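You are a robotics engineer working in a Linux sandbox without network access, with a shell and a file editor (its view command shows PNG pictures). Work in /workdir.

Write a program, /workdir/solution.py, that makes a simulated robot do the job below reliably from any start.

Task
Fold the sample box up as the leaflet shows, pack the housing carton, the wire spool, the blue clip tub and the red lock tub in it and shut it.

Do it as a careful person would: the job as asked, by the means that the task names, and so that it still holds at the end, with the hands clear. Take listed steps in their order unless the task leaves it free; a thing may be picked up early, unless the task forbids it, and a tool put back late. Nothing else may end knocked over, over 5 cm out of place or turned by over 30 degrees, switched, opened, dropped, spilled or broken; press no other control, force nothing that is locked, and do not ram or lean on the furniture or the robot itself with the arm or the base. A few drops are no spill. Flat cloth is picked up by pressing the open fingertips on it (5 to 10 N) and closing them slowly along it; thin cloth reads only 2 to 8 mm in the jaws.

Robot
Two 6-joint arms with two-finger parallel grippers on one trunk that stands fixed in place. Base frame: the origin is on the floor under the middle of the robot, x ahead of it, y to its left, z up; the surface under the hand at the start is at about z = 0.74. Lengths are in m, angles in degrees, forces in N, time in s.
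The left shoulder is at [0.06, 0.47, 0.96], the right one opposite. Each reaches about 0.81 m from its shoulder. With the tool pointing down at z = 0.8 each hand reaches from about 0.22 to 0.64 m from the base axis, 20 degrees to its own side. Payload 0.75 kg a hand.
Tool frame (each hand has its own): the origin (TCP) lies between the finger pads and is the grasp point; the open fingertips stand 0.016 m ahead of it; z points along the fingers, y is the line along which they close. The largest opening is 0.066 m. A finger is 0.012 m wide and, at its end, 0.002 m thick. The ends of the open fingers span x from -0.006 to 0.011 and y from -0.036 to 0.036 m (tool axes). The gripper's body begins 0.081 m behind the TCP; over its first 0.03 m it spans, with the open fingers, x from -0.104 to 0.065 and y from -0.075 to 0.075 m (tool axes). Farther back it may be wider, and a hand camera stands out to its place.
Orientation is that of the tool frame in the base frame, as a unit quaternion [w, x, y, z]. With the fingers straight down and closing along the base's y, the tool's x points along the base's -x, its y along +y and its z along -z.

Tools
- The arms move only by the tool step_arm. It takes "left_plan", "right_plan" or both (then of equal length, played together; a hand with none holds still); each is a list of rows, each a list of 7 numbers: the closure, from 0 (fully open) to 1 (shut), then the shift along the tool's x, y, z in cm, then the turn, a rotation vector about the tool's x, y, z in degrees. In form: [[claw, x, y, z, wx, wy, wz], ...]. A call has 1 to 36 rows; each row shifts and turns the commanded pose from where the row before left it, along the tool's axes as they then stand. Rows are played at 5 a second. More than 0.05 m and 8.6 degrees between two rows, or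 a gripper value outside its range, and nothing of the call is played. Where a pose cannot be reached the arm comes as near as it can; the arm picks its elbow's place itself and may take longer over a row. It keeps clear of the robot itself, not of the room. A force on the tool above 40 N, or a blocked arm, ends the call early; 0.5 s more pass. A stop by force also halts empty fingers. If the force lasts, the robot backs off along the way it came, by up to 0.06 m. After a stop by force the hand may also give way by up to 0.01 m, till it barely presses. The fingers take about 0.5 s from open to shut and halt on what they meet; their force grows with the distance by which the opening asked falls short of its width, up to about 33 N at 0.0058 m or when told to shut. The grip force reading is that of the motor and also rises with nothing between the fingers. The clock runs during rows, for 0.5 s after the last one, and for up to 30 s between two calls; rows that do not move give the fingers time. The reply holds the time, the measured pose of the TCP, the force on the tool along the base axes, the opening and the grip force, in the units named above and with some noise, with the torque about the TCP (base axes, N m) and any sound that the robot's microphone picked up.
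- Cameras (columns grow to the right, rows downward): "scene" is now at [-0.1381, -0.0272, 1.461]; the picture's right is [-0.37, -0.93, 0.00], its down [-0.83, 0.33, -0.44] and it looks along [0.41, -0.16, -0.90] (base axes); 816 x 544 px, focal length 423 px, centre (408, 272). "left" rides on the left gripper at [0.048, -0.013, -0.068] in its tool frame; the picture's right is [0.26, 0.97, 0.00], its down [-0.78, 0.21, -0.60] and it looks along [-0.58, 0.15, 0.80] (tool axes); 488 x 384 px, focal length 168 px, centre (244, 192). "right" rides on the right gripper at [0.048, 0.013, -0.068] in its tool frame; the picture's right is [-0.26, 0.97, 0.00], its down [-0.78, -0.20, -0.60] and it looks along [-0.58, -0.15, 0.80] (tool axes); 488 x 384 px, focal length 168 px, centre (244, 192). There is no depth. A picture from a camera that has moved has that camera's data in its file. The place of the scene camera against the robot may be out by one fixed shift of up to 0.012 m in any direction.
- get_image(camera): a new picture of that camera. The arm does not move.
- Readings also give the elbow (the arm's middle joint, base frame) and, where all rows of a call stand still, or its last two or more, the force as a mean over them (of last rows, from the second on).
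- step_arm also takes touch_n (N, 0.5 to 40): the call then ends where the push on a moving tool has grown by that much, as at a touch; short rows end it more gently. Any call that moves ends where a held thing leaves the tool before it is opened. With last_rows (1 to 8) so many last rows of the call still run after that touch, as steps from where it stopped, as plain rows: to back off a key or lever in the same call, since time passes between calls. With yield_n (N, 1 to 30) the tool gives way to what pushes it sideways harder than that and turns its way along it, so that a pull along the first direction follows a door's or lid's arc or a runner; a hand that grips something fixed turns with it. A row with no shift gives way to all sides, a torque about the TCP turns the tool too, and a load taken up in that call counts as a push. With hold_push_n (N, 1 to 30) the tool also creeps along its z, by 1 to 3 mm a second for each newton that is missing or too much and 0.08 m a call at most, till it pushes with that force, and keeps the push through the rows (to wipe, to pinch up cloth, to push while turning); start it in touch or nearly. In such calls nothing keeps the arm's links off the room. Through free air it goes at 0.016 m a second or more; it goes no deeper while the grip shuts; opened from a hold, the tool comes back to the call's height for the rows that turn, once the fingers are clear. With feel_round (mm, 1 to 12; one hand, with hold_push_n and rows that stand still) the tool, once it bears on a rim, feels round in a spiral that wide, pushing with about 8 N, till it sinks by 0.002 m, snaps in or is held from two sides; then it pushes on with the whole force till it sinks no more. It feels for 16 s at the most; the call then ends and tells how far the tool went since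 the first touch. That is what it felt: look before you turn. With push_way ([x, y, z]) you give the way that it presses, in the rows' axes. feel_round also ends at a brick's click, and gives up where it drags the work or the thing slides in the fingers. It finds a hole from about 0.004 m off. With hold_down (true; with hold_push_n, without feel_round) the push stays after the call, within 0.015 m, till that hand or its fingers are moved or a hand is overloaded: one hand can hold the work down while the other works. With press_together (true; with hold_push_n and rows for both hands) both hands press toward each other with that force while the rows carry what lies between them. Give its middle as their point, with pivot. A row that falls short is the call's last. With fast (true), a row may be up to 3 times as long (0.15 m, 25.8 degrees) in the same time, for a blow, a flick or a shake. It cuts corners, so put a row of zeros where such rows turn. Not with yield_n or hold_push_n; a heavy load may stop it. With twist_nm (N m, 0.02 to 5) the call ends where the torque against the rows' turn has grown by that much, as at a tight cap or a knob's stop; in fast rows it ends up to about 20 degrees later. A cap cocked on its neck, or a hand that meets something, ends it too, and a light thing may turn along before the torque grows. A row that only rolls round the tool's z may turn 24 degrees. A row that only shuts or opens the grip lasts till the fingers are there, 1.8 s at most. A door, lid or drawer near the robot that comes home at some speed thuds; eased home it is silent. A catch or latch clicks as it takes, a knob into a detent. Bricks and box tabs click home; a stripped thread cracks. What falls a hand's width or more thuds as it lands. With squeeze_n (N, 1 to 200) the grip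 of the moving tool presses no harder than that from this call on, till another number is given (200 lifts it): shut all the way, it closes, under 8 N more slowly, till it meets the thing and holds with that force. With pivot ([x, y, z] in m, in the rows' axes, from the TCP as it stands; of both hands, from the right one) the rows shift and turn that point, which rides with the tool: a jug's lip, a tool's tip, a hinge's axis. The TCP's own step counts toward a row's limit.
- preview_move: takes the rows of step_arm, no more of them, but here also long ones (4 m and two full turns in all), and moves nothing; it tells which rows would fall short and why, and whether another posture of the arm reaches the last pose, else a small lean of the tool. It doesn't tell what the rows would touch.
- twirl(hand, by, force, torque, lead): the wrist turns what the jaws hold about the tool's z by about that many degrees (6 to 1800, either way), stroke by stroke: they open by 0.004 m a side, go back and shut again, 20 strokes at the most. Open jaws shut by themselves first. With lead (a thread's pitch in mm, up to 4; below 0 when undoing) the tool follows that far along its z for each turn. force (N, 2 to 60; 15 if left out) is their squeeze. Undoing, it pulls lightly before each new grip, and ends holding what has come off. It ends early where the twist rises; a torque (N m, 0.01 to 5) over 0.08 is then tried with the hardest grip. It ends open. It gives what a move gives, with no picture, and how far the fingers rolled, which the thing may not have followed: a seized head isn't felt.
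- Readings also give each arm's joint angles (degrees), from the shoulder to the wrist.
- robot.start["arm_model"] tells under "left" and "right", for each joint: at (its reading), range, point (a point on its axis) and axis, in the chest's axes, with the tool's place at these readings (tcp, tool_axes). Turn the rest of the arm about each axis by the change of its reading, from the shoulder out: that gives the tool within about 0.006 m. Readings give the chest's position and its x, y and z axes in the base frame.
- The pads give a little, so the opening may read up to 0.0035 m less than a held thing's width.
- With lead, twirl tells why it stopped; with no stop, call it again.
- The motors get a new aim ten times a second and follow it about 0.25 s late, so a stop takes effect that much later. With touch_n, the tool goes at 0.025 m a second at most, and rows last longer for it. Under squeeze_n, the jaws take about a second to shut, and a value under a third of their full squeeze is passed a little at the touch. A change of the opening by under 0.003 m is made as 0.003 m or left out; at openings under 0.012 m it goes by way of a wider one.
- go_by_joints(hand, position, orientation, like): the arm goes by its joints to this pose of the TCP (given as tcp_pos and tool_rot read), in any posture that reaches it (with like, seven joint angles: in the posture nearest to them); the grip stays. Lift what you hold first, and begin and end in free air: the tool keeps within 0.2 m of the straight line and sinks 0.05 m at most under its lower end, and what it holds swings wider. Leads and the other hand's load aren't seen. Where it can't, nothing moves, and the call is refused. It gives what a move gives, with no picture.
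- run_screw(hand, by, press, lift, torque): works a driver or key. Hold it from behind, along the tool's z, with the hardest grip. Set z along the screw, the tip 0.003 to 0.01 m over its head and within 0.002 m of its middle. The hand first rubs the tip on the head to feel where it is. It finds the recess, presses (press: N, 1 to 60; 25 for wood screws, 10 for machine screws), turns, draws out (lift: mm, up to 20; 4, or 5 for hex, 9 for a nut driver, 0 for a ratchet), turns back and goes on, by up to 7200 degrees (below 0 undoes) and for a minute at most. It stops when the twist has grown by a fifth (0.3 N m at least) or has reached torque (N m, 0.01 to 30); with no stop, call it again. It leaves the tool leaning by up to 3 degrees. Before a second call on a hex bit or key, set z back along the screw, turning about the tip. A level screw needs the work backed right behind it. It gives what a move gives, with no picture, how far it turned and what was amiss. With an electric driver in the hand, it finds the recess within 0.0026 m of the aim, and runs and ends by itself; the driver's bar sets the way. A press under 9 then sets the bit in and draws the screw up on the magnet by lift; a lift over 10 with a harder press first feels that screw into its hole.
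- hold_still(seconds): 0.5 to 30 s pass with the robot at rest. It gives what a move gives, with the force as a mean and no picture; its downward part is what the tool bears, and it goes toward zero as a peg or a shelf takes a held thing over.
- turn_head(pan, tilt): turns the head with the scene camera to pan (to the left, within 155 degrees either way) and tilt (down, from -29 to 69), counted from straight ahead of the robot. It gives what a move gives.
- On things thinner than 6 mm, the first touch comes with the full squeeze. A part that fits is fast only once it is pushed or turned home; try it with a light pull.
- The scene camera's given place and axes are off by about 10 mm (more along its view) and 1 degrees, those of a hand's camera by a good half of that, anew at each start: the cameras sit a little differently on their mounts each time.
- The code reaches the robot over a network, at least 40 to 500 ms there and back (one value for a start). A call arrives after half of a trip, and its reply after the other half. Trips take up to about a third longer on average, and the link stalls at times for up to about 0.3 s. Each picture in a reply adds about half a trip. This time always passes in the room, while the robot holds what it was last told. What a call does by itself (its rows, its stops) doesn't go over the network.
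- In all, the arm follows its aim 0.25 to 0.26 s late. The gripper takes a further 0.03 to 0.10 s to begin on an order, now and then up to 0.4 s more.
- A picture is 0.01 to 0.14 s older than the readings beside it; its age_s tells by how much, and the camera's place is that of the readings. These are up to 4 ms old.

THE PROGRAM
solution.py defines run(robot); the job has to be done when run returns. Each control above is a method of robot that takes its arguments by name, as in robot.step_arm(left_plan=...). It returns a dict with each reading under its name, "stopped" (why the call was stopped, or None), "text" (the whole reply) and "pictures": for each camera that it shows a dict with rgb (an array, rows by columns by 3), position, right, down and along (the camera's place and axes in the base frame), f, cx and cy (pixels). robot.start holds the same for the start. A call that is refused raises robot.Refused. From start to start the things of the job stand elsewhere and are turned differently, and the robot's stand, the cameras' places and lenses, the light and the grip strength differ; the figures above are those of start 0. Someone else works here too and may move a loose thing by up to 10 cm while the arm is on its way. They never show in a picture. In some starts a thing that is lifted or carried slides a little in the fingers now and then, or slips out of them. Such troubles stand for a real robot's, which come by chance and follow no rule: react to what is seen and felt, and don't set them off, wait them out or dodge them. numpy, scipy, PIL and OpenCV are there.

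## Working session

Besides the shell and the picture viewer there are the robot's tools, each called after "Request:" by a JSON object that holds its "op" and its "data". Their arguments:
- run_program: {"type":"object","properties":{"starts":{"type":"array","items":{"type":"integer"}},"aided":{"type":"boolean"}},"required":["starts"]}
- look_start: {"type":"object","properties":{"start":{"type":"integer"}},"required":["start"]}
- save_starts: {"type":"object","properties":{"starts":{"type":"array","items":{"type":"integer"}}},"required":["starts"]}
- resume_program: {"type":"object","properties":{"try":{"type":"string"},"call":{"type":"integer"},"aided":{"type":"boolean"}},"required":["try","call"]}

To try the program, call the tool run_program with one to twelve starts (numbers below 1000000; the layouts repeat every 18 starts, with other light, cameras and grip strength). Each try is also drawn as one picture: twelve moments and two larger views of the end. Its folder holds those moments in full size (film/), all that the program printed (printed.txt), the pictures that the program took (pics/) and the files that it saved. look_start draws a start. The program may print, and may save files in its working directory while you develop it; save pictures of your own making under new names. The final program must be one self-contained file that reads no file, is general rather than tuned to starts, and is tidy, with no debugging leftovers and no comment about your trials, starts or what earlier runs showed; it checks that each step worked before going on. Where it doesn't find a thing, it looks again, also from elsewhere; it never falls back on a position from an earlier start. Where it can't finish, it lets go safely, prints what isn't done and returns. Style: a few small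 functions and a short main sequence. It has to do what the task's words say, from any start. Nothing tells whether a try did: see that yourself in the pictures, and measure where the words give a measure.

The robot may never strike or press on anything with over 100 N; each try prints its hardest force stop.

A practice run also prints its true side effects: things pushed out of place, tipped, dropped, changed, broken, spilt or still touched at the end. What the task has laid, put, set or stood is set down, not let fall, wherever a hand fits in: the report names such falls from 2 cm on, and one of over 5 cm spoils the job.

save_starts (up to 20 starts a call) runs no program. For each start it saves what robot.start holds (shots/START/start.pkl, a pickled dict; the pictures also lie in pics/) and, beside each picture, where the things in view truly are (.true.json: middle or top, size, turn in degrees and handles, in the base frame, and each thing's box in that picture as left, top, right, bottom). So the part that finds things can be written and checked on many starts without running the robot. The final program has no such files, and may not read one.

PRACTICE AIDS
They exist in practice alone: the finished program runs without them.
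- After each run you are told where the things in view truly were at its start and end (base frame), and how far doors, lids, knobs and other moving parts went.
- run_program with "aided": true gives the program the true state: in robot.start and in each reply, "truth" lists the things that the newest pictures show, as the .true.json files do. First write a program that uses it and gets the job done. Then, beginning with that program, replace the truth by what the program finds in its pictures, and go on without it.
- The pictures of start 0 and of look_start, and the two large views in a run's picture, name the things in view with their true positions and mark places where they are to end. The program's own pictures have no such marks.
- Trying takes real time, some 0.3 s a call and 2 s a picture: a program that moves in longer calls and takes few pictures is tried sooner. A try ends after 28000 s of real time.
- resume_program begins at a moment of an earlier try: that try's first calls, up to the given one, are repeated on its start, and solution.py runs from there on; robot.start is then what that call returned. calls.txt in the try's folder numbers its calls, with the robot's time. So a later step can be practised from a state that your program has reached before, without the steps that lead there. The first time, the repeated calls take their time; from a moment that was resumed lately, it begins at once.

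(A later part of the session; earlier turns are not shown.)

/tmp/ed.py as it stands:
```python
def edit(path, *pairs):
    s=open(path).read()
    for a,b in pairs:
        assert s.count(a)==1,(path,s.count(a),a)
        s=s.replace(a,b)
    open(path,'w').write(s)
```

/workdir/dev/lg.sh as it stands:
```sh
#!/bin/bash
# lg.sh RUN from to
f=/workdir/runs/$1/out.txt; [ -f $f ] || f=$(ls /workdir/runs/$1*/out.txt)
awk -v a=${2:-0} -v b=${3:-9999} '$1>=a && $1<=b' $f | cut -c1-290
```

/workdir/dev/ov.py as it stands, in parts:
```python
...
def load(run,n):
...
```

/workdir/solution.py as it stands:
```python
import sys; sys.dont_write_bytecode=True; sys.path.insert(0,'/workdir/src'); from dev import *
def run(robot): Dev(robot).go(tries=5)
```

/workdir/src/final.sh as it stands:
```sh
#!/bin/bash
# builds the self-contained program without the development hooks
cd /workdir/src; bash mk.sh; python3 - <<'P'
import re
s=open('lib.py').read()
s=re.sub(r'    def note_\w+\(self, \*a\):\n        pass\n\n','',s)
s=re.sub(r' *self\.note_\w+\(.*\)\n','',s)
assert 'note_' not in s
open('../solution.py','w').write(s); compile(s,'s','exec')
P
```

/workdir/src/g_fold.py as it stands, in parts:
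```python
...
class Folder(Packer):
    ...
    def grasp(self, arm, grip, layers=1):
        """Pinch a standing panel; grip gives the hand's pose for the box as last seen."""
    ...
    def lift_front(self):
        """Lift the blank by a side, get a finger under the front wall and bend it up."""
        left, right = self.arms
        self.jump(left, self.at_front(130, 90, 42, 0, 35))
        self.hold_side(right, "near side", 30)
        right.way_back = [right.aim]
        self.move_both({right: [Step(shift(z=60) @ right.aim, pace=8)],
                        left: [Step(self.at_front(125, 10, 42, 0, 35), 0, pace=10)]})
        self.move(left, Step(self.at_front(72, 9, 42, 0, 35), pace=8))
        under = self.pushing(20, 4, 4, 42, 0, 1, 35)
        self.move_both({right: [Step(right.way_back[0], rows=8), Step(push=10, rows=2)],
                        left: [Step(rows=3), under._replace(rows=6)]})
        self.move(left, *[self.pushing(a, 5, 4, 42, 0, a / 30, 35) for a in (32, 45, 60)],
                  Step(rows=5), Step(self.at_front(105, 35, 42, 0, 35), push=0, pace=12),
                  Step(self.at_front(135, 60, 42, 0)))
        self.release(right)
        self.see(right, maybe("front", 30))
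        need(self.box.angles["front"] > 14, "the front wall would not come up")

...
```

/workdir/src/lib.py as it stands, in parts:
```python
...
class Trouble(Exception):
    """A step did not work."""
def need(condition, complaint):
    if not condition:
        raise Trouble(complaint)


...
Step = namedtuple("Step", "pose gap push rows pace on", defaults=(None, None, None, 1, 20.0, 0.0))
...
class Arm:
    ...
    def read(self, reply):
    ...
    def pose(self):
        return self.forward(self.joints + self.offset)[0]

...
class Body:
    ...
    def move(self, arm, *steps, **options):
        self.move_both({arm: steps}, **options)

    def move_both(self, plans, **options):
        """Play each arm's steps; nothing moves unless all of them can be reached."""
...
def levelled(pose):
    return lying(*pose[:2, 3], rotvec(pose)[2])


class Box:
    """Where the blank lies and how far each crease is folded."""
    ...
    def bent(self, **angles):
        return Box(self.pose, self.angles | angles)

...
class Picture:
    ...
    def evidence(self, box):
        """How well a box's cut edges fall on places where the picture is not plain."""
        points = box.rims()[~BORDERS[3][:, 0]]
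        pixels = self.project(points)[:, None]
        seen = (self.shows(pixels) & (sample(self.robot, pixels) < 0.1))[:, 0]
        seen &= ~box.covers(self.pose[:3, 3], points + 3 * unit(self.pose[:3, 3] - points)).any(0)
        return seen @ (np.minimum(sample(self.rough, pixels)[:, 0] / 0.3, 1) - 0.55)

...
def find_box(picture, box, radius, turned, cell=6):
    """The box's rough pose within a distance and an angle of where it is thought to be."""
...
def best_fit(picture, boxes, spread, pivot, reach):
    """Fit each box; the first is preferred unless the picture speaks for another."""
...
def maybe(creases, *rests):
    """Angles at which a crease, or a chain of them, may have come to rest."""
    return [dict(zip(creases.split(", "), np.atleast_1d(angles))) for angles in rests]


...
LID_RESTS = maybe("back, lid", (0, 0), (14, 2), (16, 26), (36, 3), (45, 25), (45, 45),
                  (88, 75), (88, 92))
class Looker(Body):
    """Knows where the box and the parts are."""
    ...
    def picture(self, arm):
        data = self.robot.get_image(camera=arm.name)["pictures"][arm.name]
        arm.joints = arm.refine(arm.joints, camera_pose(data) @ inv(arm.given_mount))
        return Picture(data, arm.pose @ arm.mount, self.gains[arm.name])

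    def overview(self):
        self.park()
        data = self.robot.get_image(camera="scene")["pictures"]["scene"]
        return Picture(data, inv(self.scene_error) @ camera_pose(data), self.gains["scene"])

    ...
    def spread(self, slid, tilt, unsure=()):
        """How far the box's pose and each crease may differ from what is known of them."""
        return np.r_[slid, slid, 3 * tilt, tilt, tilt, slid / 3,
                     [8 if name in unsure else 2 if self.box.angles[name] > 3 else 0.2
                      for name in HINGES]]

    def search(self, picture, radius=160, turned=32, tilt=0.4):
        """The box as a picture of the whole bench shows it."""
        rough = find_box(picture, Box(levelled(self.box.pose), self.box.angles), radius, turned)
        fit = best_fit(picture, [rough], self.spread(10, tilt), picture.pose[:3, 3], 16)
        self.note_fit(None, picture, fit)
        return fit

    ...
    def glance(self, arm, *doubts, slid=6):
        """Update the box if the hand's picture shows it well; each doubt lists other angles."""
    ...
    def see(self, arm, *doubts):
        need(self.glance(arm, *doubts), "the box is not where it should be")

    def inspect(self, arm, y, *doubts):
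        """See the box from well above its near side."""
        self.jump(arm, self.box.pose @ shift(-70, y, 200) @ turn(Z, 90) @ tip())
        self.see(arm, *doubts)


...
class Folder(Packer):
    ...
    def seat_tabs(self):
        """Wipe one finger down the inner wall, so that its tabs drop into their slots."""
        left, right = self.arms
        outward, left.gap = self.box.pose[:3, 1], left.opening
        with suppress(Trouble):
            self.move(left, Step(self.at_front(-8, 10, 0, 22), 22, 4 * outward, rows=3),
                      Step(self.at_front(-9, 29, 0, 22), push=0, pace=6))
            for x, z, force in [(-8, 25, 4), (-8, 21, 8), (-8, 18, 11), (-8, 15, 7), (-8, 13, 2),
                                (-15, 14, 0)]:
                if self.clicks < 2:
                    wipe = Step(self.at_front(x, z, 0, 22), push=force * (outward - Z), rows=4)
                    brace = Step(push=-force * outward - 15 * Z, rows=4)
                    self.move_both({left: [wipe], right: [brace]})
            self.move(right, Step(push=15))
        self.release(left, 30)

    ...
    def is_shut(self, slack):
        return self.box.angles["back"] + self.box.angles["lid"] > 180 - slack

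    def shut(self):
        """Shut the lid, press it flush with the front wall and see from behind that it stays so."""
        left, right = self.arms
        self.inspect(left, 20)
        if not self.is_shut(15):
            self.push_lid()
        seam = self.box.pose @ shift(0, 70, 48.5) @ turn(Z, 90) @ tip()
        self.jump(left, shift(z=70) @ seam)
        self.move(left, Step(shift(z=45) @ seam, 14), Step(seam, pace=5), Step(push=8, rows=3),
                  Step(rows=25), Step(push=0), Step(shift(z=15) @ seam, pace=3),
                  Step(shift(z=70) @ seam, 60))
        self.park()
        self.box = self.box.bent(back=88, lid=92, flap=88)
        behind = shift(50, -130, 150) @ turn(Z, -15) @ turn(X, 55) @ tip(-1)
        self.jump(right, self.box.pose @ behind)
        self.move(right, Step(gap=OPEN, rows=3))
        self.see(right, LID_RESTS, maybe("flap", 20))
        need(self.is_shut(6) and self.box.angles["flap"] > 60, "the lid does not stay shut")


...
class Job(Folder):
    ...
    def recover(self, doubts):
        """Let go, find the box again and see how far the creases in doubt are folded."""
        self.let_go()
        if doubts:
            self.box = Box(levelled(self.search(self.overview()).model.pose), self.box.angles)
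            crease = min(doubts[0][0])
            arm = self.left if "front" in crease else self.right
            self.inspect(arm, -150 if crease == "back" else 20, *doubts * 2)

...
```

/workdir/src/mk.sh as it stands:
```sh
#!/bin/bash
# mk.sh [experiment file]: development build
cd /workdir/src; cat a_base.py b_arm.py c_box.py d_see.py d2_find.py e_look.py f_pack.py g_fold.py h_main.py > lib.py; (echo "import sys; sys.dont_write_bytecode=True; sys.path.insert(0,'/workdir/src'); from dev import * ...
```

```bash
cd /workdir; bash dev/lg.sh 077_start16 218 275 | cut -c1-200; echo; bash dev/lg.sh 077_start27 255 315 | cut -c1-200
```

```text
220 grasp r -84,-29,86 e 1,-0,2 g40/0 F5 
221 fit r s0.75 3.1,0.9,0.1 0.0,0.0,0.0
222 grasp r -86,-32,21 e 1,-3,-3 g2/26 F5 @=338,-33,-1
223 lift_fro r -81,-32,81 e 1,-2,-3 g2/26 F9 ns=71 back=0 @=333,-31,-1(34, 17)
223 lift_fro l -30,206,11 e -0,-0,1 g0/20 F11 
224 lift_fro l -31,172,5 e 5,9,-4 g0/20 F19 ns=74 front=7 top=6 inner=6 @=334,-42,-3(34, 17)
225 lift_fro r -85,-33,21 e 1,-4,-3 g2/26 F17 ns=88 front=23 top=9 inner=8 @=337,-34,-2
225 lift_fro l -36,160,27 e 1,2,-2 g0/20 F14 
226 lift_fro l -4,218,59 e -1,-1,-1 g0/20 F9 nfe=85 front=26 top=1 inner=1
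227 release r -89,-28,84 e -1,0,-0 g60/0 F8 ns=86
228 fit r s0.89 3.3,0.4,0.3 0.1,-0.0,0.1
231 pin r 3,-36,83 e -0,-0,1 g60/0 F5 
232 fit r s0.63 3.8,1.2,-0.1 -0.0,-0.0,0.1
233 pin r 2,-36,3 e -1,-0,2 g0/20 F21 @=338,-33,-2
234 roll_fro l -1,111,74 e -3,-4,1 g0/20 F9 fs=83 front=66 top=6 inner=5 @=339,-34,-2
235 roll_fro l -2,76,62 e -4,-3,-0 g38/0 F17 ffe=96 nfe=99 front=91 top=27 inner=13
236 roll_fro l -2,73,55 e -3,-5,3 g47/2 F14 top=40
237 roll_fro l -1,79,43 e -2,-2,1 g50/2 F15 ffe=90 nfe=89 front=84 top=67 inner=11
238 roll_fro l -1,82,34 e -2,1,0 g51/2 F17 fs=90 ns=90 front=80 top=94
239 tuck_fro l 2,68,28 e -0,3,2 g42/1 F14 ffe=92 nfe=92 front=84 top=88 inner=30
240 tuck_fro l 1,72,17 e -1,4,-4 g35/1 F13 ffe=90 nfe=90 front=88 top=96 inner=48
241 tuck_fro l -1,72,9 e -3,1,-4 g30/1 F16 inner=59
242 tuck_fro l -2,72,9 e 0,0,0 g23/16 F7 inner=65 stopped in row 1 (right hand): the force on the tool passed its limit 
242 TROUBLE stopped in row 1 (right hand): the force on the tool passed its limit at 40 N (the readings are from after the stop); the commanded pose is now the measured one stroke<tuck_front<fold_fron
242 LET GO
243 release l -1,75,66 e -1,1,-3 g60/0 F9 fs=85 ns=86 ffe=84 nfe=85 front=50 top=52 inner=34 @=338,-36,-2
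244 let_go l -1,75,154 e -1,1,-4 g60/0 F7 
245 let_go r -1,-33,88 e -3,0,-3 g0/0 F8 
247 jump r lid=0
248 fit scene s0.66 3.6,0.6,-0.1 0.4,-0.0,0.4 front=27/49 top=0/52 inner=0/34
250 fit l s0.85 3.5,0.8,0.4 0.1,-0.1,0.1
252 fit scene s0.93 3.6,0.3,-0.1 0.3,-0.0,0.3
255 pin r 3,-36,82 e -1,-0,0 g60/0 F6 
256 fit r s0.64 3.2,1.3,-0.2 -0.0,-0.0,-0.1
257 pin r 2,-37,3 e -1,-1,2 g0/20 F23 @=339,-35,-2
258 roll_fro l 3,64,37 e 1,2,-2 g50/0 F16 ffe=89 nfe=89 front=84 inner=38
259 tuck_fro l 2,68,22 e -1,4,-4 g41/0 F14 fs=87 front=86 inner=55
260 tuck_fro l 0,71,14 e -2,4,-7 g36/2 F14 fs=89 ns=89 front=88 inner=61
261 tuck_fro l -1,72,6 e -4,1,-6 g30/1 F16 inner=65
262 tuck_fro l -2,74,5 e -4,-1,-7 g20/11 F27 inner=86
263 tuck_fro l -2,78,6 e -4,0,-3 g8/22 F19 front=90 inner=108
264 seat_tab l 3,82,27 e 1,-0,-2 g22/0 F9 inner=102 @=339,-33,-2
265 seat_tab l 4,85,25 e 2,3,1 g24/5 F15 
265 seat_tab r 1,-38,3 e -1,0,2 r -1,-1,2 g0/20 F20 
266 seat_tab l 5,87,24 e 2,4,3 g27/11 F32 inner=100 heard: click, click
266 seat_tab r 2,-41,3 e -0,-3,2 r -1,-1,3 g0/20 F26  heard: click, click
267 seat_tab r 1,-49,3 e 0,0,0 g0/0 F2 inner=98 @=342,-21,-3 stopped in row 1 (right hand): the force on the tool passed its limit 
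268 release l 1,72,83 e 3,0,2 g60/0 F5 @=342,-22,-3
269 unpin r 0,-49,101 e -0,-1,-2 g0/0 F9 
272 fit l s0.89 3.2,-0.9,-0.6 0.2,0.0,0.2 fs=84/89 ffe=83/90 nfe=82/90 top=85/81
273 fold_fro l 4,77,49 e 1,1,0 g0/20 F27 top=90 inner=89
274 fold_fro l 4,77,105 e 1,1,-3 g60/0 F7 
274 ===== 8 fold the back wall, the wings and the flap 561

255 release r -93,-30,84 e 0,-0,0 g60/0 F7 ns=86
256 fit r s0.84 -4.2,-1.1,0.1 -0.0,-0.0,-0.2 ns=91/86
259 pin r -6,-35,82 e -1,2,1 g60/0 F6 
260 fit r s0.67 -3.7,-0.4,0.0 0.2,0.1,-0.1 ns=91/86
261 pin r -3,-37,2 e 1,-0,1 g0/18 F18 
262 roll_fro l -7,110,76 e -2,-4,2 g0/20 F9 ffe=86 front=69 top=5 inner=5 @=339,-30,-2
263 roll_fro l -10,74,63 e -5,-4,1 g38/0 F15 ffe=93 nfe=95 front=91 top=30 inner=13
264 roll_fro l -9,71,56 e -4,-6,3 g46/1 F13 ffe=95 nfe=97 top=42
265 roll_fro l -7,78,44 e -2,-3,1 g51/2 F13 nfe=91 front=88 top=62 inner=11
266 roll_fro l -7,82,33 e -2,2,-1 g51/2 F14 fs=89 ns=89 ffe=89 nfe=89 front=82 top=92
267 tuck_fro l -3,66,26 e 2,1,-1 g43/6 F14 front=84 top=88 inner=28
268 tuck_fro l -4,68,19 e 0,0,0 g35/1 F11 front=88 top=97 inner=36 stopped in row 3 (left hand): the held thing left the tool; the comman
269 tuck_fro r -2,-37,2 e 2,-2,1 r -1,-1,2 g0/18 F26 
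270 tuck_fro l -5,70,19 e -1,3,-2 g36/2 F4 
271 tuck_fro l -7,74,5 e -3,4,-8 g30/2 F13 inner=60
272 tuck_fro l -7,76,7 e -3,1,-5 g19/9 F17 top=82 inner=83 @=339,-29,-1
273 tuck_fro l -6,80,8 e -3,3,-2 g8/24 F11 front=90 top=70 inner=110
274 seat_tab l -5,84,25 e 0,3,-5 g22/0 F8 inner=107 @=339,-27,-2
275 seat_tab l -5,87,20 e -0,5,-5 g25/7 F27 
275 seat_tab r -1,-38,2 e 2,1,1 r -1,-1,2 g0/18 F26 
276 seat_tab l -5,89,20 e 1,7,-2 r 2,-1,-2 g27/12 F24 @=340,-27,-2
276 seat_tab r -0,-40,2 e 4,-2,1 r -1,-2,3 g0/18 F29 
277 seat_tab l -4,89,19 e 5,10,1 r 3,-2,-2 g28/13 F35 @=343,-24,-2
277 seat_tab r 3,-51,2 e 10,-9,1 r -2,-2,3 g0/18 F29 
278 seat_tab l -4,88,18 e 5,9,3 r 2,-2,-2 g26/8 F20 
278 seat_tab r 4,-52,2 e 11,-11,0 r -2,-2,3 g0/18 F24 
279 seat_tab l -7,86,10 e 2,8,-3 r 2,0,-1 g23/2 F9 @=343,-23,-2
279 seat_tab r 4,-52,2 e 10,-10,1 r -1,-2,2 g0/18 F23 
280 seat_tab l -10,74,12 e -1,4,-2 g23/0 F15 @=343,-22,-2
280 seat_tab r 4,-53,2 e 11,-9,1 g0/18 F27 
281 seat_tab r 4,-53,2 e 10,-9,1 g0/18 F27 
282 release l -10,71,71 e -2,2,-4 g60/0 F6 
283 unpin r -3,-51,100 e 0,-3,-2 g0/18 F9 fs=86 ns=86 ffe=85 nfe=86 front=52 top=52 inner=63 @=340,-17,-2
286 fit l s0.92 -4.9,-0.4,-0.4 -0.1,0.2,-0.1 ns=92/86 top=69/52 inner=49/63
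286 TROUBLE the tabs missed their slots fold_front<attempt
286 LET GO
287 release l -74,7,257 e 0,1,-3 g60/0 F5 
287 let_go l -74,7,257 e 0,1,-3 g60/0 F5 
289 fit scene s0.92 -3.4,-1.5,0.1 0.2,-0.0,0.1 ns=92/86 top=68/52 inner=49/63
291 fit l s0.91 -5.1,-1.4,0.0 -0.1,0.1,-0.3 ns=93/86 top=67/52 inner=54/63
293 fit scene s0.93 -3.3,-1.6,0.2 0.3,-0.0,0.1 ns=92/86 top=67/52 inner=54/63
296 pin r -2,-37,81 e 1,0,-0 g60/0 F6 
297 fit r s0.58 -4.5,-0.8,0.1 0.2,0.1,0.4 ns=92/86 top=66/52 inner=53/63
298 pin r -6,-37,2 e -1,-1,1 r -1,-1,2 g0/19 F24 
299 roll_fro l -3,66,36 e 2,4,-4 g50/0 F13 fs=84 ffe=89 nfe=89 front=83 inner=60
300 tuck_fro l -5,69,24 e -0,6,-3 g42/0 F11 fs=86 front=85 inner=73
301 tuck_fro l -6,73,16 e -1,7,-6 g37/1 F14 fs=88 ns=88 front=87 inner=80
302 tuck_fro l -6,74,6 e -1,5,-7 g31/0 F14 inner=87
303 tuck_fro l -6,77,7 e -1,3,-5 g17/1 F20 front=89 inner=95
304 tuck_fro l -7,79,8 e -1,2,-1 g8/24 F15 inner=111 @=341,-17,-2
305 seat_tab l -5,85,29 e 1,2,-0 g22/0 F7 inner=106
306 seat_tab l -3,88,24 e 3,4,-1 g24/6 F19 inner=104
306 seat_tab r -6,-37,2 e -1,-1,0 r -1,-1,3 g0/20 F21 
307 seat_tab l -2,89,23 e 4,6,2 g26/11 F24 inner=101 @=341,-16,-2
307 seat_tab r -5,-42,2 e 1,-4,0 r -2,-2,4 g0/20 F25 
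308 seat_tab l -1,89,22 e 7,10,4 r 2,-2,-2 g27/13 F39 @=344,-13,-2 heard: click, click
308 seat_tab r -1,-50,2 e 8,-9,1 r -2,-2,4 g0/20 F27  heard: click, click
309 seat_tab r -3,-66,3 e 3,-2,1 r -1,-1,2 g0/19 F15 inner=98 @=346,9,-5
310 release l -10,59,76 e 3,4,-2 g60/0 F7 @=346,10,-5
311 unpin r -3,-64,100 e 1,2,-1 g0/19 F8 @=345,11,-5
314 fit l s0.77 -4.4,-7.8,-1.2 0.6,0.3,0.3 ns=94/89 ffe=83/90 nfe=84/90 front=80/90
315 fold_fro l -5,72,43 e -1,3,-5 g0/20 F29 top=93 inner=88 @=345,11,-5(2, 2)
```

View /workdir/v/a.png

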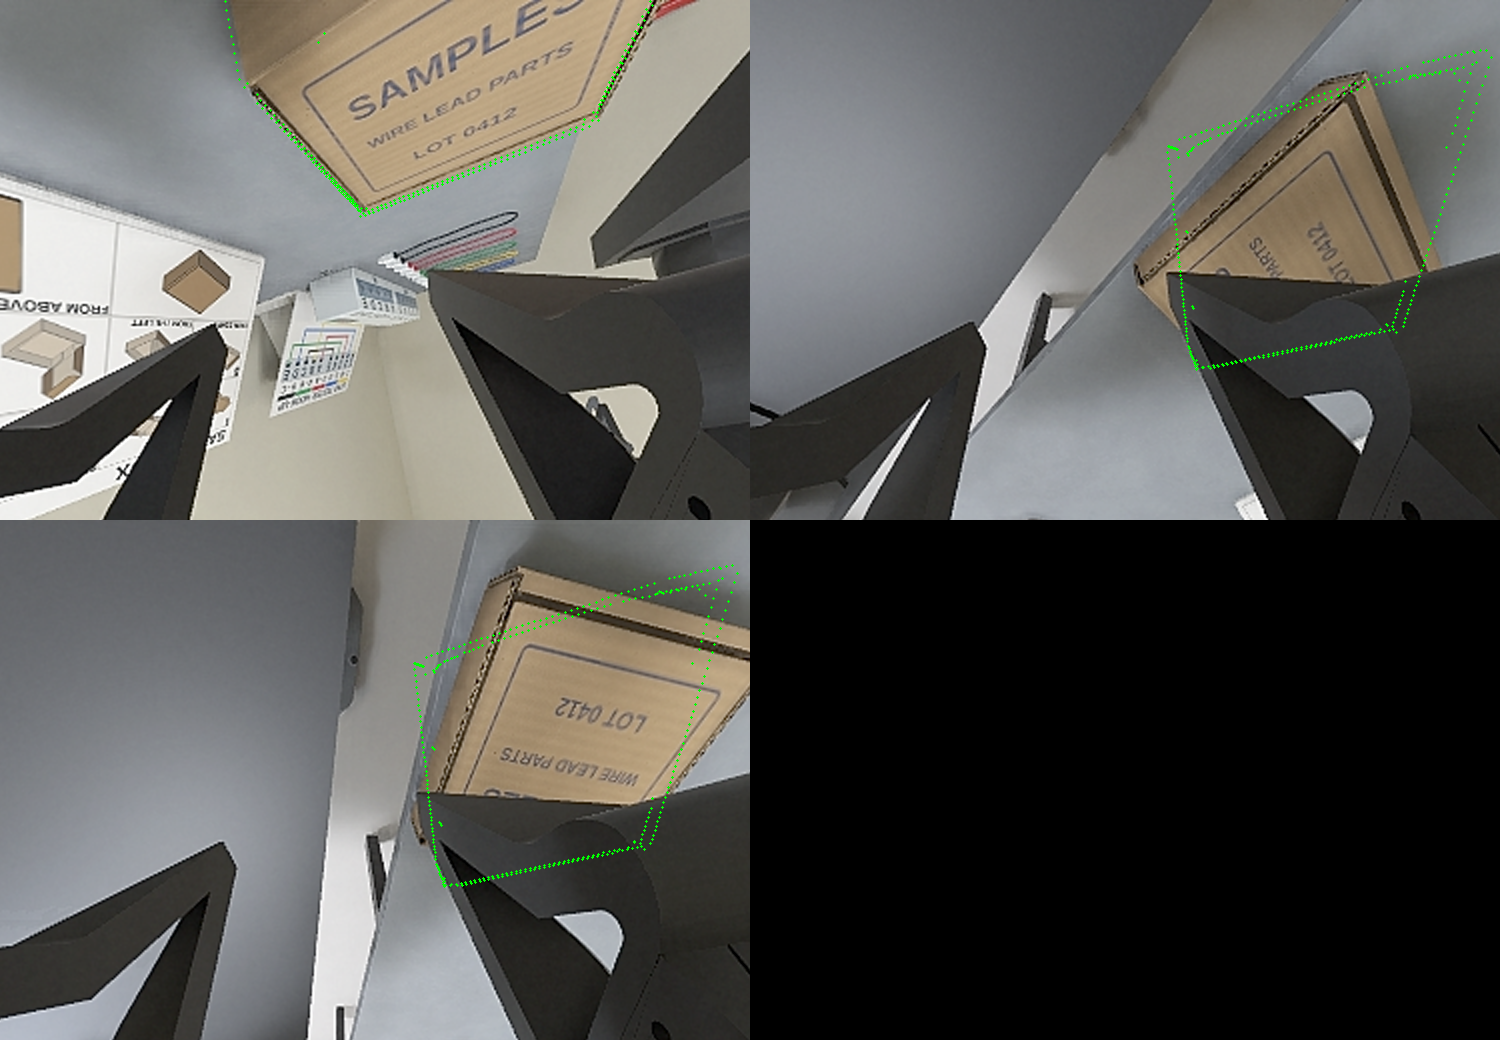

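```bash
cd /workdir; cat dev/ov.py | cut -c1-250; cat dev/t_f.py | cut -c1-250; for r in runs/07[0-7]_*; do echo $r $(grep -A1 "shut r" $r/out.txt | tail -1 | cut -c1-120); done
```

```text
import sys,glob,pickle,json; sys.dont_write_bytecode=True; sys.path.insert(0,'/workdir/src')
from dev import *
from PIL import Image
def load(run,n):
    R=(glob.glob(f'/workdir/runs/{run}') or sorted(glob.glob(f'/workdir/runs/{run}*')))[-1]
    ds=sorted(glob.glob(R+'/d/*.pkl'),key=lambda f:int(os.path.basename(f).split('_')[0]))
    ps=[f for f in sorted(glob.glob(R+'/pics/*.png'),key=lambda f:int(os.path.basename(f).split('_')[0])) if 'scene' not in f and '/000_' not in f]
    ps=ps[-len(ds):]
    out=[]
    for d,p in zip(ds,ps):
        k=int(os.path.basename(d).split('_')[0])
        if n is not None and k not in n: continue
        D=pickle.load(open(d,'rb')); j=json.load(open(p[:-3]+'json')); j['rgb']=np.array(Image.open(p).convert('RGB'))
        out.append((k,Picture(j,D['pose'],D['gains']),D,j))
    return out
def draw(pic,j,box,sc=2,col=(0,255,0),im=None):
    if im is None:
        im=cv2.resize((255*(j['rgb'][...,::-1]/255.)**.75).astype('u1'),None,fx=sc,fy=sc,interpolation=cv2.INTER_CUBIC)
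    e=box.edges(pic.pose[:3,3])
    for u,v in (pic.project(e.points)+.5)*sc-.5: cv2.circle(im,(int(round(u)),int(round(v))),1,col,-1)
    return im
if __name__=='__main__':
    ims=[]
    for k,pic,D,j in load(sys.argv[1],[int(a) for a in sys.argv[2:]] or None):
        im=draw(pic,j,Box(shift(0,-5)@D['truth'].pose,D['truth'].angles)); cv2.putText(im,str(k),(4,16),0,.55,(0,255,255),2); ims.append(im)
    cv2.imwrite('/workdir/v/a.png',np.hstack(ims))
from ov import *
import sys
run,n,name=sys.argv[1],int(sys.argv[2]),sys.argv[3]
for k,pic,D,j in load(run,[n]):
    L=Looker.__new__(Looker); L.box=D['box']; box=Box(levelled(L.box.pose),L.box.angles)
    for a in map(float,sys.argv[4:]):
        b=box.bent(**{name:a}); f=pic.fit(b,L.spread(6,.4,{name}),D['tool'][:3,3],pic.card_edge,(24,16,10,6,4,3,2))
        print(a,'->',round(f.model.angles[name]),'ev',round(float(pic.evidence(f.model)),1),'sup',round(f.support,2),{short(k):round(v) for k,v in f.model.angles.items() if v>3}, 'true',round(D['truth'].angles[name]))
runs/070_start2
runs/070_start22
runs/070_start9 380 fit r s0.69 -4.7,1.2,0.1 0.0,0.0,-0.0 ns=95/89 nw=95/88
runs/071_start10
runs/071_start12 397 fit r s0.91 -6.3,-5.2,-0.4 -0.1,0.1,-1.0 ffe=90/84
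runs/071_start22
runs/072_start10 381 fit r s0.76 -1.6,0.5,0.6 0.2,-0.0,-0.4 nbe=84/89
runs/072_start22 349 fit r s0.71 -2.6,-2.1,-0.5 -0.2,0.0,0.2 ns=94/89
runs/072_start7
runs/073_start7
runs/074_start7
runs/075_start13 407 fit r s0.86 -5.3,4.1,-0.4 -0.1,0.0,0.7 ns=95/89 nbe=83/89
runs/075_start14 367 fit r s0.16 -1.2,-27.1,-0.0 -0.0,0.0,0.6 ns=94/89 back=45/50 flap=88/72
runs/075_start20
runs/076_start14 392 fit r s0.91 -2.5,3.3,0.2 -0.0,0.0,0.5 ns=94/89
runs/076_start20 391 fit r s0.67 4.8,1.8,0.4 0.1,0.1,0.8 ns=94/89
runs/076_start7 397 fit r s0.86 -3.8,2.7,-0.4 -0.1,0.0,-0.1 ns=94/89 nw=95/88
runs/077_start0 402 fit r s0.87 -4.7,4.1,-0.0 0.0,-0.1,0.1 ns=94/89
runs/077_start16 418 fit r s0.71 2.7,2.5,-0.4 -0.0,-0.1,-0.7 nw=93/88
runs/077_start27 450 fit r s0.92 -5.6,1.5,0.3 0.0,0.1,0.0 ns=95/89 nw=94/88
runs/077_start8 352 fit r s0.61 -7.0,-0.0,-0.9 -0.2,-0.1,0.4 ns=96/89 back=0/87 lid=0/93
```

```bash
cd /workdir/dev; cat > t_s.py <<'P'
from ov import *
import re
for R in sorted(glob.glob('/workdir/runs/07[0-9]_*')+glob.glob('/workdir/runs/08[0-9]_*')):
    if not os.path.exists(R+'/out.txt'): continue
    t=open(R+'/out.txt').read(); m=re.search(r'shut r .*\n(\d+) fit r',t)
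    if not m: continue
    for k,pic,D,j in load(os.path.basename(R),[int(m[1])]):
        L=Looker.__new__(Looker); L.box=D['box']; box=Box(levelled(L.box.pose),L.box.angles); o=[]
        for a in [{},dict(back=88,lid=75),dict(back=45,lid=45),dict(flap=20),dict(back=0,lid=0)]:
            f=pic.fit(box.bent(**a),L.spread(6,.4,{'back','lid'} if 'flap' not in a else {'flap'}),D['tool'][:3,3],pic.card_edge,(24,16,10,6,4,3,2))
            A=f.model.angles; o.append(f"{A['back']:.0f},{A['lid']:.0f},{A['flap']:.0f} s{f.support:.2f} {pic.evidence(f.model)+40*f.support:.0f}")
        print(os.path.basename(R),k,' | '.join(o))
P
python3 t_s.py
```

```text
070_start9 380 88,92,88 s0.68 49 | 84,69,88 s0.29 13 | 51,48,88 s0.06 2 | 88,92,20 s0.69 54 | 0,0,88 s0.61 51
071_start12 397 88,90,88 s0.88 46 | 94,85,88 s0.90 42 | 45,45,88 s0.00 -1 | 87,91,20 s0.91 47 | 0,0,88 s0.65 40
072_start10 381 86,95,88 s0.77 72 | 85,72,88 s0.34 15 | 49,46,88 s0.10 3 | 88,92,20 s0.69 59 | 0,0,88 s0.63 75
072_start22 349 88,93,88 s0.71 58 | 98,81,88 s0.94 54 | 51,48,88 s0.07 1 | 89,93,20 s0.71 58 | 0,0,88 s0.64 37
075_start13 407 87,91,88 s0.83 49 | 87,72,88 s0.17 7 | 52,48,88 s0.07 3 | 87,91,20 s0.82 50 | 0,0,88 s0.60 38
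075_start14 367 89,94,88 s0.19 -5 | 84,71,88 s0.18 5 | 45,46,88 s0.16 7 | 88,92,20 s0.07 -11 | 0,0,88 s0.16 -9
076_start14 392 86,91,88 s0.87 48 | 92,87,88 s0.85 45 | 45,45,88 s0.00 0 | 87,91,20 s0.77 44 | 0,0,88 s0.60 29
076_start20 391 88,94,88 s0.68 58 | 86,70,88 s0.30 17 | 46,46,88 s0.02 -1 | 89,93,20 s0.68 58 | 0,0,88 s0.67 57
076_start7 397 87,91,88 s0.84 49 | 92,87,88 s0.84 45 | 51,47,88 s0.07 3 | 87,92,20 s0.87 53 | 0,0,88 s0.58 43
077_start0 402 87,91,88 s0.86 49 | 86,77,88 s0.24 13 | 51,47,88 s0.11 3 | 87,91,20 s0.84 49 | 0,0,88 s0.62 25
077_start16 418 87,94,88 s0.72 62 | 82,73,88 s0.30 15 | 50,46,88 s0.09 3 | 88,92,20 s0.72 62 | 0,0,88 s0.60 54
077_start27 450 88,91,88 s0.90 51 | 85,70,88 s0.29 13 | 45,45,88 s0.00 -0 | 88,92,20 s0.69 44 | 0,0,88 s0.79 39
077_start8 352 88,93,88 s0.75 62 | 94,87,88 s0.72 57 | 52,50,88 s0.05 2 | 88,92,20 s0.75 62 | 0,0,88 s0.61 72
```

```bash
cd /workdir/src; python3 - <<'P'
import sys; sys.path.insert(0,'/tmp')
from ed import edit
edit('g_fold.py',
("""        self.see(right, LID_RESTS, maybe("flap", 20))
        need(self.is_shut(6) and self.box.angles["flap"] > 60, "the lid does not stay shut")
""","""        seen = self.glance(right, maybe("back, lid", (88, 75)))
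        need(seen and self.is_shut(6), "the lid does not stay shut")
"""),
("""            self.move(right, Step(push=15))
""","""            self.move_both({left: [Step(push=0, rows=2)], right: [Step(push=15, rows=2)]})
"""))
edit('e_look.py',
("""    def search(self, picture, radius=160, turned=32, tilt=0.4):
        \"\"\"The box as a picture of the whole bench shows it.\"\"\"
        rough = find_box(picture, Box(levelled(self.box.pose), self.box.angles), radius, turned)
        fit = best_fit(picture, [rough], self.spread(10, tilt), picture.pose[:3, 3], 16)
""","""    def search(self, picture, radius=160, turned=32, tilt=0.4, others=()):
        \"\"\"The box as a picture of the whole bench shows it; others are angles it may have.\"\"\"
        known = Box(levelled(self.box.pose), self.box.angles)
        rough = [find_box(picture, known.bent(**angles), radius, turned) for angles in [{}, *others]]
        fit = best_fit(picture, rough, self.spread(10, tilt), picture.pose[:3, 3], 16)
""".replace("        rough = [find_box(picture, known.bent(**angles), radius, turned) for angles in [{}, *others]]\n","        rough = [find_box(picture, known.bent(**other), radius, turned) for other in [{}, *others]]\n")))
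edit('h_main.py',
("""            self.box = Box(levelled(self.search(self.overview()).model.pose), self.box.angles)
""","""            fit = self.search(self.overview(), others=doubts[0])
            if fit.support > 0.35:
                self.box = Box(levelled(fit.model.pose), self.box.angles)
"""))
P
cat > /tmp/z.py <<'P'
class T(Dev):
    faults=['mid','end']
    def raise_lid(s):
        r=Dev.raise_lid(s)
        if 'mid' in s.faults: s.faults.remove('mid'); s.move(s.right,*r[0]); raise Trouble('injected')
        return r
    def shut(s):
        Dev.shut(s)
        if 'end' in s.faults: s.faults.remove('end'); s.box=s.box.bent(lid=75); raise Trouble('injected')
def run(robot): T.faults=['mid','end']; T(robot).go(tries=7)
P
bash mk.sh /tmp/z.py;  awk 'length>100{print NR": "length": "$0}' lib.py
```

```text
(no output)
```

Request:
{"op": "run_program", "data": {"starts": [15,1], "aided": true}}

```text
start 15: the program ran to its end; ended at 1112 s after 433 calls; force stops 0; side effects: none; picture: runs/078_start15/film.png
truly, at the start (base frame, m): sample box middle [0.397, -0.085, 0.741], turned 154.0 degrees; housing carton middle [0.427, 0.2, 0.751], turned 137.0 degrees; sample box inside top [0.396, -0.087, 0.743], turned 154.0 degrees; wire spool middle [0.561, 0.115, 0.751], turned 86.0 degrees; blue clip tub middle [0.521, 0.298, 0.751], turned 116.0 degrees; red lock tub middle [0.502, 0.197, 0.751], turned 92.0 degrees; sample box right front ear middle [0.346, 0.06, 0.741], turned to -0.0 degrees (shut 90.0, open 0.0); sample box inner wall middle [0.467, 0.057, 0.741], turned to 0.0 degrees (shut 90.0, open 0.0); sample box wall top middle [0.456, 0.033, 0.741], turned to -0.0 degrees (shut 90.0, open 0.0); sample box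 right side middle [0.298, -0.037, 0.741], turned to 0.0 degrees (shut 90.0, open 0.0); sample box front wall middle [0.444, 0.009, 0.741], turned to -0.0 degrees (shut 90.0, open 0.0); sample box right back ear middle [0.252, -0.131, 0.741], turned to 0.0 degrees (shut 90.0, open 0.0); black test lead middle [0.398, 0.429, 0.743]; black lead plug middle [0.517, 0.406, 0.746], turned -90.0 degrees; sample box back wall middle [0.351, -0.18, 0.741], turned to -0.0 degrees (shut 90.0, open 0.0); sample box right lid wing middle [0.215, -0.228, 0.741], turned to 0.0 degrees (shut 90.0, open 0.0)
truly, at the end (base frame, m): sample box inside top [0.34, -0.021, 0.743], turned 178.0 degrees; black test lead middle [0.398, 0.429, 0.743]; red test lead middle [0.398, 0.527, 0.743]; orange t-shirt middle [0.461, -0.549, 0.77], its own corners (two of the hem, then the upper outer ends) [[0.407, -0.567, 0.741], [0.419, -0.504, 0.741], [0.448, -0.453, 0.741], [0.507, -0.571, 0.745]], the middle of its top edge [0.45, -0.496, 0.771], 21% lying open; black lead plug middle [0.517, 0.406, 0.746], turned -90.0 degrees; black lead plug middle [0.517, 0.452, 0.746], turned -90.0 degrees; red lead plug middle [0.517, 0.504, 0.746], turned -90.0 degrees
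truly, parts that move: sample box right front ear turns from 90 (shut) to 0 (open) degrees: -0 at the start, -21.2 to 145.6 on the way, 89.6 at the end; sample box inner wall turns from 90 (shut) to 0 (open) degrees: 0 at the start, 0 to 109.1 on the way, 89.7 at the end; sample box wall top turns from 90 (shut) to 0 (open) degrees: -0 at the start, -0.3 to 97.4 on the way, 89.5 at the end; sample box right side turns from 90 (shut) to 0 (open) degrees: 0 at the start, 0 to 145.7 on the way, 89.2 at the end; sample box front wall turns from 90 (shut) to 0 (open) degrees: -0 at the start, -3.8 to 90.8 on the way, 89.4 at the end; sample box right back ear turns from 90 (shut) to 0 (open) degrees: 0 at the start, -21.6 to 158.1 on the way, 89.4 at the end; sample box back wall turns from 90 (shut) to 0 (open) degrees: -0 at the start, -2.8 to 90.5 on the way, 87.3 at the end; sample box right lid wing turns from 90 (shut) to 0 (open) degrees: 0 at the start, 0 to 148.4 on the way, 87.9 at the end
381 shut the lid : injected
413 shut the lid : injected
done 11 1112

start 1: the program ran to its end; ended at 908 s after 409 calls; force stops 0; side effects: none; picture: runs/078_start1/film.png
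truly, at the start (base frame, m): sample box middle [0.337, -0.103, 0.741], turned -172.0 degrees; housing carton middle [0.46, 0.242, 0.751], turned 18.0 degrees; sample box inside top [0.338, -0.105, 0.743], turned -172.0 degrees; wire spool middle [0.278, 0.184, 0.751], turned -10.0 degrees; blue clip tub middle [0.364, 0.157, 0.751], turned 83.0 degrees; red lock tub middle [0.591, 0.126, 0.751], turned 45.0 degrees; sample box right side middle [0.228, -0.119, 0.741], turned to 0.0 degrees (shut 90.0, open 0.0); sample box right front ear middle [0.213, -0.013, 0.741], turned to -0.0 degrees (shut 90.0, open 0.0); sample box front wall middle [0.322, 0.001, 0.741], turned to -0.0 degrees (shut 90.0, open 0.0); sample box wall top middle [0.318, 0.028, 0.741], turned to -0.0 degrees (shut 90.0, open 0.0); sample box inner wall middle [0.314, 0.054, 0.741], turned to 0.0 degrees (shut 90.0, open 0.0); sample box right back ear middle [0.244, -0.223, 0.741], turned to 0.0 degrees (shut 90.0, open 0.0); sample box back wall middle [0.353, -0.207, 0.741], turned to -0.0 degrees (shut 90.0, open 0.0); black test lead middle [0.348, 0.329, 0.743]; sample box left side middle [0.446, -0.087, 0.741], turned to 0.0 degrees (shut 90.0, open 0.0); sample box left front ear middle [0.43, 0.019, 0.741], turned to -0.0 degrees (shut 90.0, open 0.0)
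truly, at the end (base frame, m): sample box inside top [0.342, -0.036, 0.743], turned 175.0 degrees; red test lead middle [0.348, 0.427, 0.743]; black test lead middle [0.348, 0.329, 0.743]; red lead plug middle [0.467, 0.404, 0.746], turned -90.0 degrees; red lead plug middle [0.467, 0.45, 0.746], turned -90.0 degrees; black lead plug middle [0.467, 0.352, 0.746], turned -90.0 degrees; green lead plug middle [0.467, 0.502, 0.746], turned -90.0 degrees; orange t-shirt middle [0.411, -0.649, 0.77], its own corners (two of the hem, then the upper outer ends) [[0.357, -0.667, 0.741], [0.369, -0.604, 0.741], [0.399, -0.552, 0.741], [0.457, -0.67, 0.745]], the middle of its top edge [0.4, -0.596, 0.771], 21% lying open; black lead plug middle [0.467, 0.306, 0.746], turned -90.0 degrees; sample box back wall middle [0.335, -0.117, 0.765], turned to 88.0 degrees (shut 90.0, open 0.0)
truly, parts that move: sample box right side turns from 90 (shut) to 0 (open) degrees: 0 at the start, 0 to 145.5 on the way, 89.6 at the end; sample box right front ear turns from 90 (shut) to 0 (open) degrees: -0 at the start, -20.6 to 145.7 on the way, 89.6 at the end; sample box front wall turns from 90 (shut) to 0 (open) degrees: -0 at the start, -3.4 to 91.1 on the way, 89.4 at the end; sample box wall top turns from 90 (shut) to 0 (open) degrees: -0 at the start, -0.4 to 97.1 on the way, 88.3 at the end; sample box inner wall turns from 90 (shut) to 0 (open) degrees: 0 at the start, 0 to 108.9 on the way, 90.9 at the end; sample box right back ear turns from 90 (shut) to 0 (open) degrees: 0 at the start, -21 to 157.6 on the way, 89.4 at the end; sample box back wall turns from 90 (shut) to 0 (open) degrees: -0 at the start, -2.5 to 90.5 on the way, 88 at the end; sample box left side turns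 from 90 (shut) to 0 (open) degrees: 0 at the start, 0 to 142.2 on the way, 89.6 at the end
357 shut the lid : injected
389 shut the lid : injected
done 11 908
```

```bash
cd /workdir; bash dev/lg.sh 078_start15 374 440 | cut -c1-190; echo; bash dev/lg.sh 078_start1 350 440 | cut -c1-190; grep -h -A1 "seat_tab" runs/078_start1/out.txt runs/078_start15/out.txt | cut -c1-150
```

```text
375 fit l s0.74 -3.1,0.1,0.2 -0.1,0.0,-0.2 ns=94/89
377 raise_li l -6,80,48 e -3,2,-1 g0/25 F19 
380 raise_li r -1,-43,91 e 1,1,2 g0/26 F14 back=90 lid=41 @=339,-20,-2 bct@=369,7,3
381 raise_li r -2,-31,73 e 0,-1,3 g0/26 F15 lid=62
381 TROUBLE injected push_lid<shut<shut<attempt
381 LET GO
382 let_go r -4,-31,160 e -2,-1,0 g0/26 F8 back=77 lid=41
383 let_go l -4,79,138 e -1,0,-1 g0/26 F8 @=340,-20,-2 ws@=304,-54,3 bct@=370,6,3 rlt@=307,11,3
385 jump r lid=27 hc@=369,-55,3 ws@=305,-54,3
386 fit scene s0.85 -1.2,0.0,0.1 -0.3,-0.0,-0.8 ns=95/89 back=46/77
387 jump r back=43
388 fit r s0.86 -2.4,-0.2,-0.1 -0.0,-0.0,-0.0 ns=94/89
390 fit scene s0.85 -0.4,0.7,-0.5 -0.3,0.1,-0.6 ns=95/89
392 fit l s0.77 -2.7,0.6,-0.0 -0.0,0.1,-0.1 ns=94/89
394 raise_li l -5,78,48 e -2,1,-0 g0/25 F20 
397 raise_li r -3,-44,90 e 0,0,1 g0/25 F12 back=83 lid=52 ws@=304,-54,3
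398 push_lid l -2,112,73 e -0,-1,-1 g0/26 F14 back=85 ws@=305,-54,3
399 push_lid r -3,-31,71 e 0,-0,1 g0/26 F15 back=90 lid=64
400 push_lid l -1,63,86 e 1,1,1 g0/26 F15 flap=106 bct@=370,7,3
401 push_lid r -2,-27,62 e 1,1,2 g0/26 F15 lid=75 flap=102
401 push_lid l -1,69,58 e 1,2,-1 g0/26 F5 
402 push_lid r -2,-28,53 e 1,-1,-2 g0/26 F12 back=87 lid=88 flap=90
402 push_lid l -2,74,55 e 0,1,-0 g0/25 F5 
403 push_lid l -3,118,60 e -1,1,-2 g0/25 F15 
404 push_lid r -3,-26,65 e -1,-0,-1 g0/26 F9 top=89 lid=92 flap=87 ws@=305,-53,3 rlt@=307,12,3
405 unpin r -5,-26,166 e -2,-0,-0 g0/26 F8 
409 shut l -4,72,115 e -1,1,-3 g60/0 F7 
412 shut r 50,-128,160 e 3,1,11 g66/0 F2 
413 fit r s0.71 -2.3,0.7,0.5 0.2,-0.0,-0.0
413 TROUBLE injected attempt
413 LET GO
414 release r 33,-177,185 e -1,0,1 g60/0 F13 
415 let_go r 33,-178,276 e -1,-1,2 g60/0 F8 
417 fit scene s0.93 -0.8,0.6,-0.4 -0.2,0.0,-0.7
419 fit r s0.82 10.4,0.1,-0.0 0.0,-0.0,0.0 ns=98/89 flap=29/87
421 fit scene s0.76 -0.9,-0.1,-0.0 -0.1,0.0,-0.7 ns=98/89 flap=29/87
423 fit l s0.81 6.8,-3.9,-0.4 -0.2,0.1,-0.0 fs=93/89 ns=101/89 front=85/89 back=92/87 lid=98/93 flap=30/87
426 shut l 7,67,114 e 0,0,-4 g60/0 F7 
429 shut r 60,-132,161 e 3,2,11 g66/0 F1 
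430 fit r s0.78 -2.1,-0.8,-0.1 0.0,0.1,0.0 ns=101/89 front=85/89
430 LET GO
431 release r 44,-181,186 e 0,-0,1 g60/0 F14 
432 let_go r 44,-182,276 e -0,-1,2 g60/0 F9 

351 fit l s0.89 1.5,4.5,0.2 0.0,-0.0,0.6 ns=94/89 nw=93/88
353 raise_li l -1,83,50 e -2,1,1 g0/20 F20 
356 raise_li r 5,-39,92 e 2,1,4 g0/18 F11 back=90 lid=40 @=342,-34,-5 ws@=304,-65,3
357 raise_li r 4,-27,72 e 1,0,2 g0/18 F14 lid=63 rlt@=312,-1,3
357 TROUBLE injected push_lid<shut<shut<attempt
357 LET GO
358 let_go r 2,-27,159 e -0,-0,-1 g0/18 F8 lid=42
359 let_go l 1,82,141 e -1,-1,2 g0/20 F7 back=77
361 jump r lid=27 @=343,-34,-5 ws@=305,-65,3 rlt@=313,-1,3
362 fit scene s0.80 -1.2,3.6,1.1 -0.2,-0.1,0.6 ns=94/89 back=44/77 nw=93/88
363 jump r back=43
364 fit r s0.81 -1.6,4.4,0.1 0.0,-0.0,0.6 fs=85/89 ns=94/89 nw=92/88
366 fit scene s0.79 -1.0,3.6,1.0 -0.2,-0.1,0.8 ns=94/89
368 fit l s0.78 1.5,3.1,0.4 0.0,-0.1,0.7 fs=85/89 ns=94/89
370 raise_li l -0,84,50 e -1,2,0 g0/20 F20 
371 jump r ws@=304,-65,3
373 raise_li r 4,-42,91 e 1,0,2 g0/18 F12 back=83 lid=52 @=342,-34,-5 ws@=304,-66,3 rlt@=312,-1,3
374 push_lid l 0,116,75 e -1,-0,1 g0/19 F13 @=342,-35,-5 rlt@=313,-2,3
375 push_lid r 2,-27,72 e 1,0,2 g0/18 F14 back=90 lid=63 @=343,-35,-5
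376 push_lid l 2,67,87 e 1,2,0 g0/20 F12 flap=108 ws@=305,-66,3
377 push_lid r 2,-24,63 e 1,0,3 g0/18 F13 lid=74 flap=104
377 push_lid l 1,73,59 e 1,2,-1 g0/20 F5 
378 push_lid r 2,-24,56 e 1,-1,-0 g0/18 F7 back=88 lid=84 flap=92
378 push_lid l -1,78,54 e -1,1,-1 g0/20 F5 
379 push_lid l -1,121,63 e -1,0,0 g0/20 F13 
380 push_lid r 0,-22,67 e -1,0,-0 g0/17 F8 lid=90 flap=89 fw=88 rlt@=313,-1,3
381 unpin r 0,-21,166 e -1,2,-1 g0/18 F8 
385 shut l 1,74,118 e 1,0,-1 g60/0 F7 lid=93 flap=87
388 shut r 55,-124,159 e 3,1,9 g66/0 F4 
389 fit r s0.73 -0.8,3.7,-1.3 -0.2,-0.1,0.4 ns=94/89
389 TROUBLE injected attempt
389 LET GO
390 release r 39,-173,186 e -1,-0,1 g60/0 F13 
391 let_go r 41,-175,275 e 1,-2,1 g60/0 F8 
393 fit scene s0.94 -0.2,3.2,0.1 0.1,0.0,1.4 ns=94/89
395 fit r s0.84 10.0,5.5,-0.4 -0.1,0.0,0.6 ns=99/89 back=94/87 flap=11/87
397 fit scene s0.61 -0.0,-0.2,0.9 0.2,-0.1,1.8 ns=99/89 back=92/87 flap=11/87
399 fit l s0.70 1.8,-4.0,0.1 -0.1,-0.1,0.8 ns=100/89 back=97/87 flap=12/87
402 shut l 1,66,118 e -0,-0,-1 g60/0 F8 
405 shut r 56,-132,158 e 3,1,8 g64/0 F5 
406 fit r s0.60 -3.1,0.7,-0.1 0.0,0.1,1.8 ns=100/90
406 LET GO
407 release r 40,-181,185 e -2,-1,-0 g60/0 F12 
408 let_go r 40,-181,276 e -1,-0,1 g60/0 F8 
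236 seat_tab l -1,87,26 e 0,1,-3 g22/0 F7 top=75 inner=104 @=330,-39,-3
237 seat_tab l -0,90,23 e 1,4,-2 g24/5 F15 top=80 inner=101
237 seat_tab r -2,-35,3 e -2,-1,1 r -1,-1,2 g0/19 F22 
238 seat_tab l 0,91,23 e 1,5,1 g26/11 F22  heard: click, click
238 seat_tab r -2,-39,3 e -1,-5,1 r -1,-1,3 g0/20 F27  heard: click, click
239 seat_tab l -1,88,18 e 0,2,-4 g22/0 F4 inner=99 @=330,-38,-3
239 seat_tab r -1,-40,3 e -1,-5,1 r -1,-0,2 g0/20 F29 
240 release l -0,87,80 e 1,2,-2 g60/0 F10 
--
259 seat_tab l -4,83,26 e 0,1,-3 g22/0 F8 top=73 inner=106 @=337,-33,-2
260 seat_tab l -2,86,25 e 2,2,-0 g24/5 F12 top=78 inner=103
260 seat_tab r -3,-39,2 e -0,-2,1 r -1,-1,2 g0/26 F19 
261 seat_tab l -1,87,23 e 3,5,2 g26/11 F30 top=80 inner=100 @=337,-32,-2
261 seat_tab r -2,-44,2 e 2,-5,1 r -1,-1,3 g0/26 F24 
262 seat_tab l -1,87,23 e 5,7,5 r 2,-2,-2 g26/13 F29 @=339,-30,-2 heard: click, click
262 seat_tab r 1,-50,2 e 6,-10,1 r -2,-2,3 g0/26 F28  heard: click, click
263 seat_tab l -4,83,16 e 2,5,-2 g22/0 F4 @=339,-27,-2
263 seat_tab r 2,-52,2 e 7,-8,1 r -1,-1,2 g0/26 F24 
264 release l -4,79,77 e 2,3,-1 g60/0 F7 @=339,-26,-2
```

```bash
cd /workdir; bash src/final.sh; wc -l solution.py; python3 - <<'P'
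import ast,re,collections
s=open('/workdir/solution.py').read(); t=ast.parse(s)
words=collections.Counter(re.findall(r'[A-Za-z_]\w*',s))
for n in ast.walk(t):
    if isinstance(n,(ast.FunctionDef,ast.ClassDef)) and words[n.name]<2: print('unused',n.name)
    if isinstance(n,ast.FunctionDef):
        st={x.id for x in ast.walk(n) if isinstance(x,ast.Name) and isinstance(x.ctx,ast.Store)}|{a.arg for a in n.args.args}
        ld={x.id for x in ast.walk(n) if isinstance(x,ast.Name) and isinstance(x.ctx,ast.Load)}
        u=st-ld-{'_','self'}
        if u: print('unused in',n.name,u)
        if n.end_lineno-n.lineno>26: print('long',n.name,n.end_lineno-n.lineno)
    if isinstance(n,ast.Assign) and n.col_offset==0:
        for x in ast.walk(n.targets[0]):
            if isinstance(x,ast.Name) and words[x.id]<2: print('unused const',x.id)
P
grep -n -i -E "open\(|pickle|truth|note_|debug|start [0-9]|trial" solution.py; grep -n "print(" solution.py; awk 'length>100' solution.py; cp solution.py keep/v2.py
```

```text
1798 solution.py
long explain 30
unused in edges {'eye'}
long flip 31
long raise_back 36
unused in fold_lid {'right'}
1759:                print("Trouble:", trouble)
1793:        print("The box is folded, packed and shut.")
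1795:        print("Not done:", "; ".join(step[0] for step in to_do))
```

```bash
cd /workdir/src; python3 - <<'P'
import sys; sys.path.insert(0,'/tmp')
from ed import edit
edit('g_fold.py',("""        left, right = self.arms
        self.inspect(left, 20)
        self.grasp(left, lambda""","""        left = self.left
        self.inspect(left, 20)
        self.grasp(left, lambda"""))
P
bash final.sh; cd ..; cp solution.py keep/v2.py; md5sum solution.py
```

```text
9a953cbb452c1923ba4fdb8d751f1cfe  solution.py
```

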